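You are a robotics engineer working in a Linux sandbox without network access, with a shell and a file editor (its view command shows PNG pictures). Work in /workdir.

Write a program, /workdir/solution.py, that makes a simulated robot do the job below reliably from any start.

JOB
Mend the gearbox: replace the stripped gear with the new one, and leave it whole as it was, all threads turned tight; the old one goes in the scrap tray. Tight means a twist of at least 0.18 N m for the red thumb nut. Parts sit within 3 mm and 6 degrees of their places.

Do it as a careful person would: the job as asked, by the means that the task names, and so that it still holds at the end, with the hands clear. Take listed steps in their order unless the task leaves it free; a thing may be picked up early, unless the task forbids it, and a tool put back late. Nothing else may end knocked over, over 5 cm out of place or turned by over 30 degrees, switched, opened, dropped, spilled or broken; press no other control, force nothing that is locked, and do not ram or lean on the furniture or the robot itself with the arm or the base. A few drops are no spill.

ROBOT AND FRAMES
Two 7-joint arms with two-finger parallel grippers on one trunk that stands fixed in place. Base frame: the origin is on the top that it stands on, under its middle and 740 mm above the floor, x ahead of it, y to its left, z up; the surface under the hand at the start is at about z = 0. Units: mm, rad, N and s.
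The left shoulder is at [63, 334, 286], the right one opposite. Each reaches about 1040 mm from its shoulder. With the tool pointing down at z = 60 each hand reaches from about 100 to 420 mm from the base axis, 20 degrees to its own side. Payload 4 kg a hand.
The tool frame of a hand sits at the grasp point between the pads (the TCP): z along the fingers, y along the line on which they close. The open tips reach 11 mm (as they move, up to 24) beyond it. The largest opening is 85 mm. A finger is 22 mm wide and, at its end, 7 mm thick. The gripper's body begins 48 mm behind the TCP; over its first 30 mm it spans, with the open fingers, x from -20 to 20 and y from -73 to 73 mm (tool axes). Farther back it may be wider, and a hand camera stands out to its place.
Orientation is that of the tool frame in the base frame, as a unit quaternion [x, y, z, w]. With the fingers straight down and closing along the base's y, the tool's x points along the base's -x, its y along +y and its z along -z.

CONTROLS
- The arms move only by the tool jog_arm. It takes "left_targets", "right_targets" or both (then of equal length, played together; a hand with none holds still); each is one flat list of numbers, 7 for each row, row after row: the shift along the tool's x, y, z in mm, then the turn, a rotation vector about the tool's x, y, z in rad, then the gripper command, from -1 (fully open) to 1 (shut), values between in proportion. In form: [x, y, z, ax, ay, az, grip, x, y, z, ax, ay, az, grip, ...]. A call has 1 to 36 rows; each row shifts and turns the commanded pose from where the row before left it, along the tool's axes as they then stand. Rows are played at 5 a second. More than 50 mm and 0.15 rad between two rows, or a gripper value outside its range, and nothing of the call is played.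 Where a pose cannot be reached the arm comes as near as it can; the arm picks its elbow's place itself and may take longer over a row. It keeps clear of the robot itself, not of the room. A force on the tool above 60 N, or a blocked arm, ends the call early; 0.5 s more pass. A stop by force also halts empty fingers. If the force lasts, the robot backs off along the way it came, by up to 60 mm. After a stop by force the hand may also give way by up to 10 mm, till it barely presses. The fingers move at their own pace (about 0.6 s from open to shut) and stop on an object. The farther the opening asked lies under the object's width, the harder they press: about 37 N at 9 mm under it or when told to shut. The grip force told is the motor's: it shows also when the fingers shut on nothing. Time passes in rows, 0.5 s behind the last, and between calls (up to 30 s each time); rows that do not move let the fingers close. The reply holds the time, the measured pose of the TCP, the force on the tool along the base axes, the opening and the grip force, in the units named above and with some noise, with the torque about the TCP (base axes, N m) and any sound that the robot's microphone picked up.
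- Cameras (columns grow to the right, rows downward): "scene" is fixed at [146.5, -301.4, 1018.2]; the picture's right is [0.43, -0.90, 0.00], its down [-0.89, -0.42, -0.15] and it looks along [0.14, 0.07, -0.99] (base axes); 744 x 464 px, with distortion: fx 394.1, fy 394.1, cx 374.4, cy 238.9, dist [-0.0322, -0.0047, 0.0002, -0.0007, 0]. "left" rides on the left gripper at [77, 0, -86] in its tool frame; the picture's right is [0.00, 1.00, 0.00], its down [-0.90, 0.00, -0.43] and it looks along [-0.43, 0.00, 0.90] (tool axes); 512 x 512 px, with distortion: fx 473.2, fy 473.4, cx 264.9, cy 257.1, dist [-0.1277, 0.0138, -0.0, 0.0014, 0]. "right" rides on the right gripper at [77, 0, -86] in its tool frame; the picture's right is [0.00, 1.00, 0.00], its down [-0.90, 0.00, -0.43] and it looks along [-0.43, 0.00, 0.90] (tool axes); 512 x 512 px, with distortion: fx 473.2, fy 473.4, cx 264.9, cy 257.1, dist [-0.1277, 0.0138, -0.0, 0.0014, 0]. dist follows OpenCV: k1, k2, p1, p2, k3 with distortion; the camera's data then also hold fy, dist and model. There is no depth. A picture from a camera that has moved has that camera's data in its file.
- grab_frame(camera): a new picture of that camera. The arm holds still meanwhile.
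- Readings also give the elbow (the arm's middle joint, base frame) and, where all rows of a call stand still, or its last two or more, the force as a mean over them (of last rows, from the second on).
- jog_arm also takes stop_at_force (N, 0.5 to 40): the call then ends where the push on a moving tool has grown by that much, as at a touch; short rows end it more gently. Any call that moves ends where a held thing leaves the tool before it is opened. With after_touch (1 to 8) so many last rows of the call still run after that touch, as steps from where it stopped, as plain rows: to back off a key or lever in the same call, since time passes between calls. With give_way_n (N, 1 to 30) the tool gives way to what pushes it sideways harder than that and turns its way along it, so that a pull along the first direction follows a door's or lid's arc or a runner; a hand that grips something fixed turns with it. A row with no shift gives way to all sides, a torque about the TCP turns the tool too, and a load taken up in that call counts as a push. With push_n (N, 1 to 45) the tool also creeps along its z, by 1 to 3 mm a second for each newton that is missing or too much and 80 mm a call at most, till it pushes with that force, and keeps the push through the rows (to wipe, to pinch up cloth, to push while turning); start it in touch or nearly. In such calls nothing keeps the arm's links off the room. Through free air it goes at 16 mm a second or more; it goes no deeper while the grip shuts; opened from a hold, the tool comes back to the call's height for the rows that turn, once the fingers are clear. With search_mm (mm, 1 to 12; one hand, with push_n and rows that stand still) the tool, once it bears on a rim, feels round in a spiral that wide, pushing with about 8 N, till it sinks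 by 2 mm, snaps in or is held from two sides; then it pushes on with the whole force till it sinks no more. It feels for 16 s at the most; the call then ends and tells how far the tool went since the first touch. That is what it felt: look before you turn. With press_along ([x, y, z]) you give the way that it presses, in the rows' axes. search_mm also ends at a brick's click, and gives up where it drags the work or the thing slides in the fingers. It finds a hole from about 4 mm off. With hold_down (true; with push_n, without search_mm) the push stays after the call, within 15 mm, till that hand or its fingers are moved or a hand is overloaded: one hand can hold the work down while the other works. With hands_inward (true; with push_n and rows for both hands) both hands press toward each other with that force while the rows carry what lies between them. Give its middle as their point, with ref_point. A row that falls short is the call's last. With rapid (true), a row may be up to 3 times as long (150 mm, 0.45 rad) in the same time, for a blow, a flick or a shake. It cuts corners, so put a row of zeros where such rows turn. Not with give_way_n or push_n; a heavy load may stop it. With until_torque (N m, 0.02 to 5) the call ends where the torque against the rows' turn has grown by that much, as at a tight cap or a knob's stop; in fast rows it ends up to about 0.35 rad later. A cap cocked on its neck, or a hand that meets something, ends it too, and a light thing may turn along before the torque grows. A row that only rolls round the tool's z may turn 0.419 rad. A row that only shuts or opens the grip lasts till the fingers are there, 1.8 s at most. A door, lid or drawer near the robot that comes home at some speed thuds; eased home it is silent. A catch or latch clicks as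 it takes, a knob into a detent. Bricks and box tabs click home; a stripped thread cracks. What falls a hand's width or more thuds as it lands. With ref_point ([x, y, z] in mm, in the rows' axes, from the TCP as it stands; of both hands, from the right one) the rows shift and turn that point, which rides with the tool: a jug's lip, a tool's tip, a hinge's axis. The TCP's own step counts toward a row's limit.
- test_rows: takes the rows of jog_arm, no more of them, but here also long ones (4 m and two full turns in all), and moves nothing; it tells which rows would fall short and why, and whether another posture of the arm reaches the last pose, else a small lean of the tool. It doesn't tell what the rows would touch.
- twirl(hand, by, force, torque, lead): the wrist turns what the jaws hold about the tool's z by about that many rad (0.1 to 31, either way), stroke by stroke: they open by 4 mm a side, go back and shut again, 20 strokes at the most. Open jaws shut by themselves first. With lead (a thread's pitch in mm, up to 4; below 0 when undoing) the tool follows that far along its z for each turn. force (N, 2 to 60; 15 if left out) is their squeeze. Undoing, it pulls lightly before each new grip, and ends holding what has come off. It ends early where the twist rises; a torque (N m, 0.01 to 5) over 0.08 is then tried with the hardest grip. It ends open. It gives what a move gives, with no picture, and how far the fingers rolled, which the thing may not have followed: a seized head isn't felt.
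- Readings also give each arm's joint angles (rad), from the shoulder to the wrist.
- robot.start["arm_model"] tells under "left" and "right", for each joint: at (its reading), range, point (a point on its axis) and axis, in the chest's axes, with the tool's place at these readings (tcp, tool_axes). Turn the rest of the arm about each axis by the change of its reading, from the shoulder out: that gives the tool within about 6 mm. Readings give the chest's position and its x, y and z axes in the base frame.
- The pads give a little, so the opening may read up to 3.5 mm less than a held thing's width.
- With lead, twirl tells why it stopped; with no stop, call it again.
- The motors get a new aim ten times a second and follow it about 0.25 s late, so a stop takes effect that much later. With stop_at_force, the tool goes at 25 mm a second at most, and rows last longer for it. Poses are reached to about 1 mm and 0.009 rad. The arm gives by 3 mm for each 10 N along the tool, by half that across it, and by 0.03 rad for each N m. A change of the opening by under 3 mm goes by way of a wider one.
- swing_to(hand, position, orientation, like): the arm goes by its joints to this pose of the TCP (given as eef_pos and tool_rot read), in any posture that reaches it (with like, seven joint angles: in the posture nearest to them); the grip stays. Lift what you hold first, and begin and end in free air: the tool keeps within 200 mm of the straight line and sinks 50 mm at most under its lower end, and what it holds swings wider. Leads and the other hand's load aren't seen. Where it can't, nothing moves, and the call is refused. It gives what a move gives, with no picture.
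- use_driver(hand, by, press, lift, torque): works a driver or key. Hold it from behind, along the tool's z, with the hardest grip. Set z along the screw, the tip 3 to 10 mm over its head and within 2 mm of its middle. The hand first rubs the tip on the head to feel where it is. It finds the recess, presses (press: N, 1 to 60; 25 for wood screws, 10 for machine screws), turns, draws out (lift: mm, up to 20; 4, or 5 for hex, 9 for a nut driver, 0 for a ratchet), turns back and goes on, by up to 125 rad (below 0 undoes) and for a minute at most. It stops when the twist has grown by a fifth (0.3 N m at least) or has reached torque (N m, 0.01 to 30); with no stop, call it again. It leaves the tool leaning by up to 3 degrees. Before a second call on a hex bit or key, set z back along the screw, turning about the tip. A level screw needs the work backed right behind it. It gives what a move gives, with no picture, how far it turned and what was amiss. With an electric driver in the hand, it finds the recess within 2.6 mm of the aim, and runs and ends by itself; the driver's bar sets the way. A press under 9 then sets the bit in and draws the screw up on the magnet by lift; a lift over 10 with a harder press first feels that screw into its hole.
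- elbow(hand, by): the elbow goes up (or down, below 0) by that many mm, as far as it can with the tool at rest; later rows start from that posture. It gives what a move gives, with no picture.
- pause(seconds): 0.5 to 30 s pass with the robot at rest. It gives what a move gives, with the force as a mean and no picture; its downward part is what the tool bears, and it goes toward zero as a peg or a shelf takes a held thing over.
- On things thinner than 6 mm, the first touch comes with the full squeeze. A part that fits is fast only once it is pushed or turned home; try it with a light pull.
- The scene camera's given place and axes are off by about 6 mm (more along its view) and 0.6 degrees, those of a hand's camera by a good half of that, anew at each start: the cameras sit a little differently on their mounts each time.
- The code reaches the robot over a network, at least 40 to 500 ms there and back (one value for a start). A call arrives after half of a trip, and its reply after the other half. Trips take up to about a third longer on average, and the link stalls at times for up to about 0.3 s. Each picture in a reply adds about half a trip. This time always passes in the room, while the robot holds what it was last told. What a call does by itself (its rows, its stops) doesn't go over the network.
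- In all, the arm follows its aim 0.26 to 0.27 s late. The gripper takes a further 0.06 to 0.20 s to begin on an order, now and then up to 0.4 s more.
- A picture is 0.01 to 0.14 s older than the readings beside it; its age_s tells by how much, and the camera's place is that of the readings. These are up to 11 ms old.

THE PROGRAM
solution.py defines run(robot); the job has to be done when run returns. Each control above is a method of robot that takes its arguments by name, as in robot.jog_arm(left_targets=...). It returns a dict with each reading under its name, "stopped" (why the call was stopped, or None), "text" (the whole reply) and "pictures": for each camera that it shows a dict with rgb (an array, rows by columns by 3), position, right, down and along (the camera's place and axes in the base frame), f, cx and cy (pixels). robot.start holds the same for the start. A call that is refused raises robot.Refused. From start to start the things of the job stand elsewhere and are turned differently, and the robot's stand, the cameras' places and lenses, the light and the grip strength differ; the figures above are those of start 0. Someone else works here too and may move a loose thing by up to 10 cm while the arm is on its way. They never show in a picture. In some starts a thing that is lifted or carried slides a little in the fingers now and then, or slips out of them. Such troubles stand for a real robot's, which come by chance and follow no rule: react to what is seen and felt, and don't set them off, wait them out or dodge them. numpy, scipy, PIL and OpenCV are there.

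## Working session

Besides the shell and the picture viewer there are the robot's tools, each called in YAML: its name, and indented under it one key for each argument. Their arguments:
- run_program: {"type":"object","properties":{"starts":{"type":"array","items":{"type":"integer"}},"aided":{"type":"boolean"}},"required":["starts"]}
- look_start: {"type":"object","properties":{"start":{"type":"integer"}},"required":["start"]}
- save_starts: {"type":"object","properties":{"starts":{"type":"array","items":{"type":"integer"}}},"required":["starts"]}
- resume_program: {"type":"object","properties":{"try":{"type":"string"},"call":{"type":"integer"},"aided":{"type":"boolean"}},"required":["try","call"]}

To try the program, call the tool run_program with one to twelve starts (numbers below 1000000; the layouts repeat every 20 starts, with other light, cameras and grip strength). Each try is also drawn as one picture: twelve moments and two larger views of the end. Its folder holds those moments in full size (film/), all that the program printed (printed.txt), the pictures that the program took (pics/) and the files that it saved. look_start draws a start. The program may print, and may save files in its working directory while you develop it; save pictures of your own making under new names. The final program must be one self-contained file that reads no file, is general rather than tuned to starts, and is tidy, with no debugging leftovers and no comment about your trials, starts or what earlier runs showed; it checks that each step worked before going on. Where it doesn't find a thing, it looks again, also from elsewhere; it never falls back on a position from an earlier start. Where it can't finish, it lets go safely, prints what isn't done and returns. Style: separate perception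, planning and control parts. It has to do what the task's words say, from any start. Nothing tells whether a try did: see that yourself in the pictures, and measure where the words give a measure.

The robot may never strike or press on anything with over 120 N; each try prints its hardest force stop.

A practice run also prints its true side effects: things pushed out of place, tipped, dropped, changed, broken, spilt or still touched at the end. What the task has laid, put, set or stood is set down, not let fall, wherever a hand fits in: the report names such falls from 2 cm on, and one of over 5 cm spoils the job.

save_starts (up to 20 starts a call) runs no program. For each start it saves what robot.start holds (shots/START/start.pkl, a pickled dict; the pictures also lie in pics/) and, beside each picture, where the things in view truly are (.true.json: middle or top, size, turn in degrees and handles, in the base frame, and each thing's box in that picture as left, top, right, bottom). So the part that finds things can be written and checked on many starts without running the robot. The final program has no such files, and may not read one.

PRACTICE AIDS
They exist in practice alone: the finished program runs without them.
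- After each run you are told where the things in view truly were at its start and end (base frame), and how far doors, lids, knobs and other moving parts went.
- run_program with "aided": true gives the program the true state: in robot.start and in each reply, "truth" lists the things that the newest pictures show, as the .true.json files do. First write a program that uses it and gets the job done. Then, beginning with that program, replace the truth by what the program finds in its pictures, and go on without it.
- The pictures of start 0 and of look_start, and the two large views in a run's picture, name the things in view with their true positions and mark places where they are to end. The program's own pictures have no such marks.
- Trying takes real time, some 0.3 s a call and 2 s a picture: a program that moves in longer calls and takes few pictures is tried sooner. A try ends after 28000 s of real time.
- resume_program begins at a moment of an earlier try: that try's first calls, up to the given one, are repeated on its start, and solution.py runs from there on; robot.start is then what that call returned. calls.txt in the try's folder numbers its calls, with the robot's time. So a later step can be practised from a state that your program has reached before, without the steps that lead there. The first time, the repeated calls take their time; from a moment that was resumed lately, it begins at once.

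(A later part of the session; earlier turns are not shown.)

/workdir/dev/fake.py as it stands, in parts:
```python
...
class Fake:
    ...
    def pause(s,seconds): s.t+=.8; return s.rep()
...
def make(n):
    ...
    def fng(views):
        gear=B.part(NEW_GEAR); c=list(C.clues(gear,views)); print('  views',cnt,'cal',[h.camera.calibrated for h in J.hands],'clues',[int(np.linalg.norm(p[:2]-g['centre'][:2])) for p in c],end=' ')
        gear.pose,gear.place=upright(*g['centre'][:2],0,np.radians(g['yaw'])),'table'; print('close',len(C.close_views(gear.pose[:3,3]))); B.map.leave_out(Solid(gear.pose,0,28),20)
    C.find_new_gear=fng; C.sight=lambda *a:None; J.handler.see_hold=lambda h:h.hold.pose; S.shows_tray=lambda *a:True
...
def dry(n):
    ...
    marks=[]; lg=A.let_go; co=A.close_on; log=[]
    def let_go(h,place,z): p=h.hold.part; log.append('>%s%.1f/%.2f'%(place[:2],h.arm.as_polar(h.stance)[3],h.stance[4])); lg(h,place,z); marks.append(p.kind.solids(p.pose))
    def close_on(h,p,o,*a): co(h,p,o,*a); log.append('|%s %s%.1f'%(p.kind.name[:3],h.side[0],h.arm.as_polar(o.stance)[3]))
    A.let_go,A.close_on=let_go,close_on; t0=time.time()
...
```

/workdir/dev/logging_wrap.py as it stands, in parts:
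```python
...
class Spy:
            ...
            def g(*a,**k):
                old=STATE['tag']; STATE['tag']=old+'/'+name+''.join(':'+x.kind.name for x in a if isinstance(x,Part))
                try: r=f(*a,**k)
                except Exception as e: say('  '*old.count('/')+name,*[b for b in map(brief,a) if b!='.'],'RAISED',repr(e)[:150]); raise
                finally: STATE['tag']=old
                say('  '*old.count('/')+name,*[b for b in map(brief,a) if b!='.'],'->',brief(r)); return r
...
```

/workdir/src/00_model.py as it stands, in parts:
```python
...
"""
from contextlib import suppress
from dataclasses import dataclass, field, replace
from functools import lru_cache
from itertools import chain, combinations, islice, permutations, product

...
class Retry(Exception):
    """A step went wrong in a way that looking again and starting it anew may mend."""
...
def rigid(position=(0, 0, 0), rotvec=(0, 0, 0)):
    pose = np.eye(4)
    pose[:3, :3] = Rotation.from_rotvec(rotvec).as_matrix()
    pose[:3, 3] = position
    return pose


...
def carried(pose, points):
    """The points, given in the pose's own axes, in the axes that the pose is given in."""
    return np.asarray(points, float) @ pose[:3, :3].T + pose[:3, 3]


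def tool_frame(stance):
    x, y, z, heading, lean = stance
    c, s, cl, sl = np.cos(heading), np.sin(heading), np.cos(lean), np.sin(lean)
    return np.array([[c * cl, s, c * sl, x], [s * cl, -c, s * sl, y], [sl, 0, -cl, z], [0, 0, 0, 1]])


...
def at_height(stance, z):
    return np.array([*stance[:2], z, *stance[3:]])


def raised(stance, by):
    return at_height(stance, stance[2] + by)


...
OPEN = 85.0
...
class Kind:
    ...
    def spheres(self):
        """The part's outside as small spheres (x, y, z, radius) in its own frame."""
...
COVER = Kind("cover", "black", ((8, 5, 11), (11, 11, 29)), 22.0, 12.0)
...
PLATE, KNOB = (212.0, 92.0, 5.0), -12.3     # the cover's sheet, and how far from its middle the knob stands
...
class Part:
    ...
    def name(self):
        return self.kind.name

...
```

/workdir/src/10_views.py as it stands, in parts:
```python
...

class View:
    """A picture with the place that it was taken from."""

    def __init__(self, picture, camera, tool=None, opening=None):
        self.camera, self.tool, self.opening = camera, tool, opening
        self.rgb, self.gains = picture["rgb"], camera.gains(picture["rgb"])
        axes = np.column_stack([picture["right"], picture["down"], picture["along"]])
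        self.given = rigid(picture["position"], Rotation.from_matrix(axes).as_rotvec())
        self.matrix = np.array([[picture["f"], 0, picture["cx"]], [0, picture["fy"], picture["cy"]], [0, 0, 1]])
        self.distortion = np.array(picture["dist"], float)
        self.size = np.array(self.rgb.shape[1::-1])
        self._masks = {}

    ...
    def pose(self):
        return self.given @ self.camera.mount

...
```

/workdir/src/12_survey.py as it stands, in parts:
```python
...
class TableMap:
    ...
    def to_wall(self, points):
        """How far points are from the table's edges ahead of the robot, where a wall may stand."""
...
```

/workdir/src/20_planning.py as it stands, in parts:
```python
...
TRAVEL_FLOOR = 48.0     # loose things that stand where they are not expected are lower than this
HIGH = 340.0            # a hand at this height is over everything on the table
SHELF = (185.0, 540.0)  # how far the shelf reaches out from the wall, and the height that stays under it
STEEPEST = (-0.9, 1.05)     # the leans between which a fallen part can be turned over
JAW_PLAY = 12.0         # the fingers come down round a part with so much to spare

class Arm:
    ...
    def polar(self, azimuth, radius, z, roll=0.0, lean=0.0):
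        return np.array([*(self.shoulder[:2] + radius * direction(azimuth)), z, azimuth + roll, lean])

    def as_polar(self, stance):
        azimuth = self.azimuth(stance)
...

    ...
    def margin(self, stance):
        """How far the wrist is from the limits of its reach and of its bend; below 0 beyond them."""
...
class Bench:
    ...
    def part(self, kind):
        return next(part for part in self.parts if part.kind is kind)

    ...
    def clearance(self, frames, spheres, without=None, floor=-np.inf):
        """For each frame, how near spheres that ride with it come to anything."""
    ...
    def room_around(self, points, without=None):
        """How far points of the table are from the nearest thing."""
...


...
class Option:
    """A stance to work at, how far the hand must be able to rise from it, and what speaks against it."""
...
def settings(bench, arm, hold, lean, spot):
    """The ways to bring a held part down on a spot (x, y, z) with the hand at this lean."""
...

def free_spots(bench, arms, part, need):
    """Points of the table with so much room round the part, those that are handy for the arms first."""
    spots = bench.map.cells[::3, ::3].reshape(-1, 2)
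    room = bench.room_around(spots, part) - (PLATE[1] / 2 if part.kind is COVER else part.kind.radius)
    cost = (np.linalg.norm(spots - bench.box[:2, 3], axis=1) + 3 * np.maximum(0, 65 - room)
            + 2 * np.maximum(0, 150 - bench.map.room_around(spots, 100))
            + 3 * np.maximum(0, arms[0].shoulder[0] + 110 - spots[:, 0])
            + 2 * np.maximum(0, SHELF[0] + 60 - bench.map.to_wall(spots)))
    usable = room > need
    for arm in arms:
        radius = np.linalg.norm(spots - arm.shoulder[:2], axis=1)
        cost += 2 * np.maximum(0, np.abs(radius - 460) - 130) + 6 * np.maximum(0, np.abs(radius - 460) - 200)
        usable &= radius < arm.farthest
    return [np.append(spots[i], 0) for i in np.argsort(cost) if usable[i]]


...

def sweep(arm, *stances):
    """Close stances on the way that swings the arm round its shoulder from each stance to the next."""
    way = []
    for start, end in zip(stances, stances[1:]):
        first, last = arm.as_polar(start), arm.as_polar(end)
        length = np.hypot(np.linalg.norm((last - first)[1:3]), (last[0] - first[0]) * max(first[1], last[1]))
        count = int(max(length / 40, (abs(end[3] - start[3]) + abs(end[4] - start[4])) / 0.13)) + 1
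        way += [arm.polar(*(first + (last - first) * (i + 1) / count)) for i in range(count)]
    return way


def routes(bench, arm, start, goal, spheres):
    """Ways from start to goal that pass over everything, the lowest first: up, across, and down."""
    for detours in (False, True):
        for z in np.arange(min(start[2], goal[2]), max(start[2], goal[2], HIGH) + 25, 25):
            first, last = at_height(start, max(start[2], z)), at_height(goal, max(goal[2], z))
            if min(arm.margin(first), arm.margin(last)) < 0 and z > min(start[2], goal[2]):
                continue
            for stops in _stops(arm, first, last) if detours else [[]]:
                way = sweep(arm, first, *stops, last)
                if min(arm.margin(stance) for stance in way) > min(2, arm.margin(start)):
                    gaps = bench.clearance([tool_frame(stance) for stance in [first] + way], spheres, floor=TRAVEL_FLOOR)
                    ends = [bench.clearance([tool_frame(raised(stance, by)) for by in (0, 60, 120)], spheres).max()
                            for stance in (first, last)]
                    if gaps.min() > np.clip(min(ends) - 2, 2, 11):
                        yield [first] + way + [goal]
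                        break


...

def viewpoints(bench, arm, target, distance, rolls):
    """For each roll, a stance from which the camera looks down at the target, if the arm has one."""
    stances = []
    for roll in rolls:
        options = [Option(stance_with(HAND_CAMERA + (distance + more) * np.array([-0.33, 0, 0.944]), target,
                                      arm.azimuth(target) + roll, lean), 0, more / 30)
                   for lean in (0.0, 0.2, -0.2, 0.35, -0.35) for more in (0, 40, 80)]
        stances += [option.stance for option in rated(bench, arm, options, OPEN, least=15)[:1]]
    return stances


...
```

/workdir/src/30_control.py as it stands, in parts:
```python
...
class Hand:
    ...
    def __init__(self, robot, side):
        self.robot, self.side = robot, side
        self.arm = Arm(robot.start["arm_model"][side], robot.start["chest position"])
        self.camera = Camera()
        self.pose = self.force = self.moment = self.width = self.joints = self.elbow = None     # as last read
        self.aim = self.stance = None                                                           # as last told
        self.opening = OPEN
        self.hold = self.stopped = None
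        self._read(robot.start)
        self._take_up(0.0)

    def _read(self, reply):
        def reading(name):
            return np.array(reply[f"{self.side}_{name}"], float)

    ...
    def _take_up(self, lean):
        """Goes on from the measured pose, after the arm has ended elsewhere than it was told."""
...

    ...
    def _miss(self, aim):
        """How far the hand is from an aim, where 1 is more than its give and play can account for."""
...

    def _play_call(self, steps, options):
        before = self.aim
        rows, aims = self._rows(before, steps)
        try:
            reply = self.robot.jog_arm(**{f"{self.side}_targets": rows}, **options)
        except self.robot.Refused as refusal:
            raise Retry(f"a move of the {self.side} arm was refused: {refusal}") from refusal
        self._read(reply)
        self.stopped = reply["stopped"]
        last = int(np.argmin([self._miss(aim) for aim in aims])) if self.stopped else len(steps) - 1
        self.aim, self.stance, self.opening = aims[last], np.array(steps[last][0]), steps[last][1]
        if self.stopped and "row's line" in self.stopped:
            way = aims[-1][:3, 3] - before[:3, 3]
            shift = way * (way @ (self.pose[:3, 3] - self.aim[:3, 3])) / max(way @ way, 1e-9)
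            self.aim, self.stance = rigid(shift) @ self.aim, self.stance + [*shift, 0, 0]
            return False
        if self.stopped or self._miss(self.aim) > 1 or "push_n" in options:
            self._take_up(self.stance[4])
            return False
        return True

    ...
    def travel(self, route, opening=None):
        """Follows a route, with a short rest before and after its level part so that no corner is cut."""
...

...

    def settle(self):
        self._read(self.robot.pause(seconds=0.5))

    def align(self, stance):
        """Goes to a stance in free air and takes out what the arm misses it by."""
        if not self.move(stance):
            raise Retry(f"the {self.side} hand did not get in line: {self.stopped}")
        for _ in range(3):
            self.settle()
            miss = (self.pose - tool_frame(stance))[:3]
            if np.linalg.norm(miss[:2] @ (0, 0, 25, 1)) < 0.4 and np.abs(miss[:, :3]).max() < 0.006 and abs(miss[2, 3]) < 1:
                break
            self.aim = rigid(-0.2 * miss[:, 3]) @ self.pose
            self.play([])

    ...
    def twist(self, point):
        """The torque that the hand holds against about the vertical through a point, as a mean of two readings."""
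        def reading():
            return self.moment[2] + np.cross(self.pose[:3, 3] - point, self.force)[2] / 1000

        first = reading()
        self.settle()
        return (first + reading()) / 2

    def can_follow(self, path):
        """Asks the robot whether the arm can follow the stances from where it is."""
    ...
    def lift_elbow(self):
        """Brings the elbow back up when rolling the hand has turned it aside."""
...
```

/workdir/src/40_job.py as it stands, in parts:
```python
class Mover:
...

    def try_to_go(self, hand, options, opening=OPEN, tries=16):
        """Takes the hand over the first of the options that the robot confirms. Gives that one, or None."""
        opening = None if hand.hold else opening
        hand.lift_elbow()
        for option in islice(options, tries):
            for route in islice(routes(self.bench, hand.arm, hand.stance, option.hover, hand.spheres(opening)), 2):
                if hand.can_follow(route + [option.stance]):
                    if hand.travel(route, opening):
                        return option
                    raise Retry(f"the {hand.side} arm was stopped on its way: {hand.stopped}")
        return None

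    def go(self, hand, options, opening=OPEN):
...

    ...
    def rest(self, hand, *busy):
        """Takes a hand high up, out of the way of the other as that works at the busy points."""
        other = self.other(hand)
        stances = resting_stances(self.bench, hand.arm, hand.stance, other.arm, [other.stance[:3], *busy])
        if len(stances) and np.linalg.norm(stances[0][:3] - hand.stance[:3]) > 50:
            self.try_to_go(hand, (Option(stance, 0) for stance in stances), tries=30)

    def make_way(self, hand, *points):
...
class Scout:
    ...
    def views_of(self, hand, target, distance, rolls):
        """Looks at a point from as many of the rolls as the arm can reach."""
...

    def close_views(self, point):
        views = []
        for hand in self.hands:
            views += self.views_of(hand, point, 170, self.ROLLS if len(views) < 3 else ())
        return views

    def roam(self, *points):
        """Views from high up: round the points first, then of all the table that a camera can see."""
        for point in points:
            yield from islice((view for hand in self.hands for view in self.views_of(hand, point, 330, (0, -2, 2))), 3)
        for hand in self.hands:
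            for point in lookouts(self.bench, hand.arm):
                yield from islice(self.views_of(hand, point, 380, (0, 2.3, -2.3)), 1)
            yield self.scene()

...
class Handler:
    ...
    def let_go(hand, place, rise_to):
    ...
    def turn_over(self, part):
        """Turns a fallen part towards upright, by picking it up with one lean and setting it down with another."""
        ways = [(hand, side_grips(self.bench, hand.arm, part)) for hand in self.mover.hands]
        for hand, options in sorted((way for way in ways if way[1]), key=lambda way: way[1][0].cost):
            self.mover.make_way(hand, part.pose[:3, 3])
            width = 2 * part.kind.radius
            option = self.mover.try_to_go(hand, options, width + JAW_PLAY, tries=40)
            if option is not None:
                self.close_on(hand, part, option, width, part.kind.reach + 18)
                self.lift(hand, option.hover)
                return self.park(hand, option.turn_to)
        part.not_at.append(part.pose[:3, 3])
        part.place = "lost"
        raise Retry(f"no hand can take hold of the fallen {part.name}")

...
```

```bash
cd /workdir; python3 - <<'E'
p='src/10_views.py'; s=open(p).read()
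s=s.replace('''class View:
''','''def camera_pose(picture):
    """Where a picture is said to be taken from."""
    axes = np.column_stack([picture["right"], picture["down"], picture["along"]])
    return rigid(picture["position"], Rotation.from_matrix(axes).as_rotvec())


class View:
''',1)
s=s.replace('''        axes = np.column_stack([picture["right"], picture["down"], picture["along"]])
        self.given = rigid(picture["position"], Rotation.from_matrix(axes).as_rotvec())
''','''        self.given = camera_pose(picture)
''',1); open(p,'w').write(s)

p='src/30_control.py'; s=open(p).read()
s=s.replace('''        self._take_up(0.0)

    def _read''','''        self._take_up(0.0)
        self.from_camera = np.linalg.inv(camera_pose(robot.start["pictures"][side])) @ self.pose

    def _read''',1)
s=s.replace('''        self.settle()
        return View(self.robot.grab_frame(camera=self.side)["pictures"][self.side], self.camera, self.pose, self.width)
''','''        self.settle()
        picture = self.robot.grab_frame(camera=self.side)["pictures"][self.side]
        self.pose = camera_pose(picture) @ self.from_camera
        return View(picture, self.camera, self.pose, self.width)
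''',1)
s=s.replace('''    def settle(self):
        self._read(self.robot.pause(seconds=0.5))
''','''    def pause(self):
        self._read(self.robot.pause(seconds=0.5))

    def settle(self):
        """Waits till the hand has stopped creeping."""
        for _ in range(5):
            before = self.pose
            self.pause()
            if np.linalg.norm((self.pose - before)[:3, 3]) < 0.4:
                break
''',1)
s=s.replace('''        first = reading()
        self.settle()
''','''        first = reading()
        self.pause()
''',1)
s=s.replace('''        if self.stopped or self._miss(self.aim) > 1 or''','''        if not self.stopped and self._miss(self.aim) > 1:
            self.settle()
        if self.stopped or self._miss(self.aim) > 1 or''',1)
open(p,'w').write(s)

p='src/20_planning.py'; s=open(p).read()
old=s[s.index('def free_spots'):s.index('def sweep')]
new='''def free_spots(bench, arms, part):
    """Points of the table with room for the part, those that are roomy and handy for the arms first."""
    spots = bench.map.cells[::3, ::3].reshape(-1, 2)
    room = bench.room_around(spots, part) - (PLATE[1] / 2 if part.kind is COVER else part.kind.radius)
    cost = (np.linalg.norm(spots - bench.box[:2, 3], axis=1) + 3 * np.maximum(0, 65 - room) + 6 * np.maximum(0, 45 - room)
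            + 2 * np.maximum(0, 150 - bench.map.room_around(spots, 100))
            + 3 * np.maximum(0, arms[0].shoulder[0] + 110 - spots[:, 0])
            + 2 * np.maximum(0, SHELF[0] + 60 - bench.map.to_wall(spots)))
    usable = room > LEAST_ROOM
    for arm in arms:
        radius = np.linalg.norm(spots - arm.shoulder[:2], axis=1)
        cost += 2 * np.maximum(0, np.abs(radius - 460) - 130) + 6 * np.maximum(0, np.abs(radius - 460) - 200)
        usable &= radius < arm.farthest
    return [np.append(spots[i], 0) for i in np.argsort(cost) if usable[i]]


def parkings(bench, arms, hold, lean, accept=None):
    """Ways for the first of the arms to set a held part down on free table, at one spot after another."""
    rim, given = carried(hold.pose, hold.part.kind.spheres()[:, :3]), []
    for spot in free_spots(bench, arms, hold.part)[:400]:
        if any(np.linalg.norm(spot - other) < 60 for other in given):
            continue
        options = settings(bench, arms[0], hold, lean, spot)
        if options and hold.part.kind is COVER:
            rims = np.array([carried(tool_frame(option.stance), rim) for option in options])
            options = [option for option, gaps in zip(options, bench.room_around(rims, hold.part)) if gaps.min() > 30]
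        if options and (accept is None or accept(rigid(spot))):
            given.append(spot)
            yield from options[:2]


'''
s=s.replace(old,new)
s=s.replace('''JAW_PLAY = 12.0 ''','''LEAST_ROOM = 22.0       # round a part that is set down
JAW_PLAY = 12.0 ''',1)
old=s[s.index('def routes('):s.index('def viewpoints')]
new='''def routes(bench, arm, start, goal, spheres, ceiling, roundabout):
    """Ways from start to goal that go up, across and down, the lowest first; roundabout ones too if so told."""
    lowest = min(start[2], goal[2])
    for z in np.arange(lowest, max(start[2], goal[2], ceiling) + 25, 25):
        first, last = at_height(start, max(start[2], z)), at_height(goal, max(goal[2], z))
        if z > lowest and min(arm.margin(first), arm.margin(last)) < 0:
            continue
        ends = bench.clearance([tool_frame(raised(end, by)) for end in (first, last) for by in (0, 60, 120)], spheres)
        need = np.clip(ends.reshape(2, 3).max(axis=1).min() - 2, 2, 11)
        if ends[::3].min() <= need:
            continue
        for stops in chain([[]], detours(arm, first, last) if roundabout else []):
            way = sweep(arm, first, *stops, last)
            if (min(arm.margin(stance) for stance in way) > min(2, arm.margin(start))
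                    and bench.clearance([tool_frame(stance) for stance in way], spheres, floor=TRAVEL_FLOOR).min() > need):
                yield [first] + way + [goal]
                break


def detours(arm, first, last):
    """Lists of stops on the way from one stance to another."""
    ends = np.array([arm.as_polar(first), arm.as_polar(last)])
    ends[:, 2] = ends[:, 2].max()
    middle = ends.mean(axis=0)
    for radius in sorted(range(260, 700, 60), key=lambda radius: abs(radius - middle[1])):
        yield [arm.polar(middle[0], radius, *middle[2:])]
        yield [arm.polar(end[0], radius, *end[2:]) for end in ends]
    for azimuth, radius in product((middle[0], *ends[:, 0]), (450, 340, 560)):
        yield [arm.polar(azimuth, radius, *end[2:]) for end in ends]
    for aside, azimuth in product((0.3, -0.3, 0.6, -0.6), ends[:, 0]):
        yield [arm.polar(azimuth + aside, *end[1:]) for end in ends]


'''
s=s.replace(old,new); open(p,'w').write(s)

p='src/40_job.py'; s=open(p).read()
old=s[s.index('    def try_to_go('):s.index('    def go(')]
new='''    def ways(self, hand, options, spheres):
        """Options with a route to each. A load is kept low, even if that takes it round about."""
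        kinds = [(LOW, True)] * (hand.hold is not None) + [(HIGH, False), (HIGH, True)]
        for (ceiling, roundabout), some in zip(kinds, tee(options, len(kinds))):
            for option in islice(some, 6 if ceiling == LOW else 30):
                for route in islice(routes(self.bench, hand.arm, hand.stance, option.hover, spheres, ceiling, roundabout), 2):
                    yield option, route

    def try_to_go(self, hand, options, opening=OPEN):
        """Takes the hand over the first of the options that the robot confirms. Gives that one, or None."""
        opening = None if hand.hold else opening
        hand.lift_elbow()
        for option, route in self.ways(hand, options, hand.spheres(opening)):
            if hand.can_follow(route + [option.stance]):
                if hand.travel(route, opening):
                    return option
                raise Retry(f"the {hand.side} arm was stopped on its way: {hand.stopped}")
        return None

'''
s=s.replace(old,new)
s=s.replace('''            self.try_to_go(hand, (Option(stance, 0) for stance in stances), tries=30)
''','''            with suppress(Retry) if hand.hold is None else nullcontext():
                self.try_to_go(hand, (Option(stance, 0) for stance in stances))
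''').replace(", width + JAW_PLAY, tries=40)",", width + JAW_PLAY)")
old=s[s.index('    def close_views('):s.index('    def roam(')]
new='''    def close_views(self, point):
        """Views of a point from several sides, from as close as the hands can come."""
        views = []
        for distance, hand in product((170, 300), self.hands):
            views += self.views_of(hand, point, distance, self.ROLLS if len(views) < 3 else ())
        return views

'''
s=s.replace(old,new); open(p,'w').write(s)
p='src/20_planning.py'; s=open(p).read()
s=s.replace('''HIGH = 340.0 ''','''LOW = 165.0             # a hand at this height carries any part over the gearbox
HIGH = 340.0 ''',1); open(p,'w').write(s)
p='src/00_model.py'; s=open(p).read()
s=s.replace("from contextlib import suppress","from contextlib import nullcontext, suppress").replace("permutations, product","permutations, product, tee"); open(p,'w').write(s)
p='dev/fake.py'; s=open(p).read()
s=s.replace("    def let_go(h,place,z): p=h.hold.part; log.append('>%s%.1f/%.2f'%(place[:2],h.arm.as_polar(h.stance)[3],h.stance[4]));","    def let_go(h,place,z): p=h.hold.part; log.append('^%d>%s/%.2f'%(max(q[2] for q in F.trail[F.mark:]),place[:2],h.stance[4]));").replace("co(h,p,o,*a); log.append('|%s %s%.1f'%(p.kind.name[:3],h.side[0],h.arm.as_polar(o.stance)[3]))","co(h,p,o,*a); F.mark=len(F.trail); log.append('|%s %s'%(p.kind.name[:3],h.side[0]))").replace("print('  views',cnt,'cal',[h.camera.calibrated for h in J.hands],'clues',[int(np.linalg.norm(p[:2]-g['centre'][:2])) for p in c],end=' ')","pass").replace("print('close',len(C.close_views(gear.pose[:3,3])))","C.close_views(gear.pose[:3,3])")
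open(p,'w').write(s)
E
cd dev; (python3 fake.py b.png 13 16 0 6 > f2.txt 2>&1 &) ; python3 fake.py a.png 8 9 10 11 > f1.txt 2>&1; sleep 45; cat f1.txt f2.txt
```

```text
8 left sim 1219 calls 588 cpu 16 |thu l ^137>ta |thu l ^137>ta |thu l ^139>ta/0.24 |cov l ^137>ta |lon l ^127>ta |sho l ^120>ta |ora l ^143>ta |gre l ^128>ta |str l ^128>ta |str r ^97>tr |new l ^128>se |gre l ^128>se |ora l ^143>se |lon l ^127>se |sho l ^120>se |cov l ^137>se |thu l ^137>se |thu l ^137>se |thu l ^139>se/0.24
9 right sim 1006 calls 529 cpu 18 |thu r ^137>ta |thu r ^137>ta |thu r ^137>ta |cov r ^137>ta |lon r ^127>ta |sho r ^120>ta |ora r ^143>ta |gre r ^128>ta |str r ^129>tr/-0.12 |new r ^128>se |gre r ^128>se |ora r ^143>se |lon r ^127>se |sho r ^120>se |cov r ^137>se |thu r ^137>se |thu r ^137>se |thu r ^137>se
10 right sim 1041 calls 556 cpu 23 |thu r ^275>ta |thu r ^137>ta |thu r ^137>ta |cov r ^137>ta |lon r ^127>ta |sho r ^120>ta |ora r ^143>ta |gre r ^128>ta |str r ^129>tr/-0.12 |new r ^128>se |gre r ^128>se |ora r ^143>se |lon r ^127>se |sho r ^120>se |cov r ^137>se |thu r ^137>se |thu r ^137>se |thu r ^137>se
11 left sim 995 calls 530 cpu 18 |thu l ^137>ta |thu l ^137>ta |thu l ^137>ta |cov l ^137>ta |lon l ^127>ta |sho l ^120>ta |ora l ^143>ta |gre l ^128>ta |str l ^130>tr/0.24 |new l ^128>se |gre l ^128>se |ora l ^143>se |lon l ^127>se |sho l ^120>se |cov l ^137>se |thu l ^137>se |thu l ^199>se |thu l ^137>se
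13 right sim 1064 calls 552 cpu 23 |thu r ^274>ta |thu r ^137>ta |thu r ^137>ta |cov r ^137>ta |lon r ^127>ta |sho r ^120>ta |ora r ^143>ta |gre r ^128>ta |str r ^128>tr |new r ^131>se/0.35 |gre r ^128>se |ora r ^143>se |lon r ^127>se |sho r ^120>se |cov r ^137>se |thu r ^137>se |thu r ^137>se |thu r ^137>se
16 right sim 1008 calls 544 cpu 18 |thu r ^137>ta |thu r ^137>ta |thu r ^137>ta |cov r ^137>ta |lon r ^127>ta |sho r ^120>ta |ora r ^143>ta |gre r ^128>ta |str r ^128>tr |new r ^128>se |gre r ^128>se |ora r ^143>se |lon r ^127>se |sho r ^120>se |cov r ^137>se |thu r ^137>se |thu r ^137>se |thu r ^137>se
0 left sim 986 calls 528 cpu 16 |thu l ^137>ta |thu l ^137>ta |thu l ^137>ta |cov l ^137>ta |lon l ^127>ta |sho l ^120>ta |ora l ^143>ta |gre l ^128>ta |str l ^130>tr/0.24 |new l ^130>se/-0.24 |gre l ^128>se |ora l ^143>se |lon l ^127>se |sho l ^120>se |cov l ^137>se |thu l ^137>se |thu l ^137>se |thu l ^137>se
6 left sim 1005 calls 535 cpu 19 |thu l ^137>ta |thu l ^137>ta |thu l ^137>ta |cov l ^176>ta |lon l ^127>ta |sho l ^120>ta |ora l ^143>ta |gre l ^128>ta |str l ^129>tr/-0.12 |new l ^128>se |gre l ^128>se |ora l ^143>se |lon l ^127>se |sho l ^120>se |cov l ^181>se |thu l ^137>se |thu l ^137>se |thu l ^137>se
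```

```bash
cd /workdir; ls; wc -l src/*; ls dev runs | head -100; cat /tmp/mem.txt | tail -3; free -m
```

```text
data
dev
pics
runs
shots
solution.py
src
start0
   286 src/00_model.py
   150 src/10_views.py
   174 src/11_fit.py
   143 src/12_survey.py
    96 src/13_search.py
   422 src/20_planning.py
   190 src/30_control.py
   590 src/40_job.py
  2051 total
dev:
S.py
a.png
all0.png
all1.png
b.png
build.py
c1.py
cal.pkl
colours.py
db.py
drop_exp.py
e1.py
e1d.py
e1s.py
e2.py
e3.py
e4.py
f1.txt
f2.txt
fake.py
g1.py
g2.py
h1.py
ins_exp.py
keep.sh
lg.py
lib0.py
lib1.py
load.py
logging_wrap.py
m1.py
mk.sh
n1.py
oracle.py
pk.py
room_exp.py
s1.py
sheet.py
show.py
survey_exp.py
t1.py
t2.py
t3.py
t4.py
t5.py
v1.py
v2.py
v3.py
v4.py
v5.py
watch.py

runs:
002_start7
003_start7
005_start17
006_start17
007_start17
007_start18
008_start17
008_start18
008_start19
008_start2
008_start8
009_start17
010_start0
010_start1
010_start2
010_start3
010_start4
010_start5
010_start6
010_start7
010_start8
010_start9
011_start4
011_start7
012_start0
012_start1
012_start10
012_start11
012_start13
012_start16
012_start5
012_start6
012_start8
012_start9
013_start0
013_start17
013_start4
013_start7
014_start0
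014_start17
014_start7
015_start1
015_start10
015_start11
015_start13
015_start16
23:31:19 704 0.93
23:32:19 948 2.05
23:33:19 365 1.04
               total        used        free      shared  buff/cache   available
Mem:            3987         372        3230          13         631        3614
Swap:              0           0           0
```

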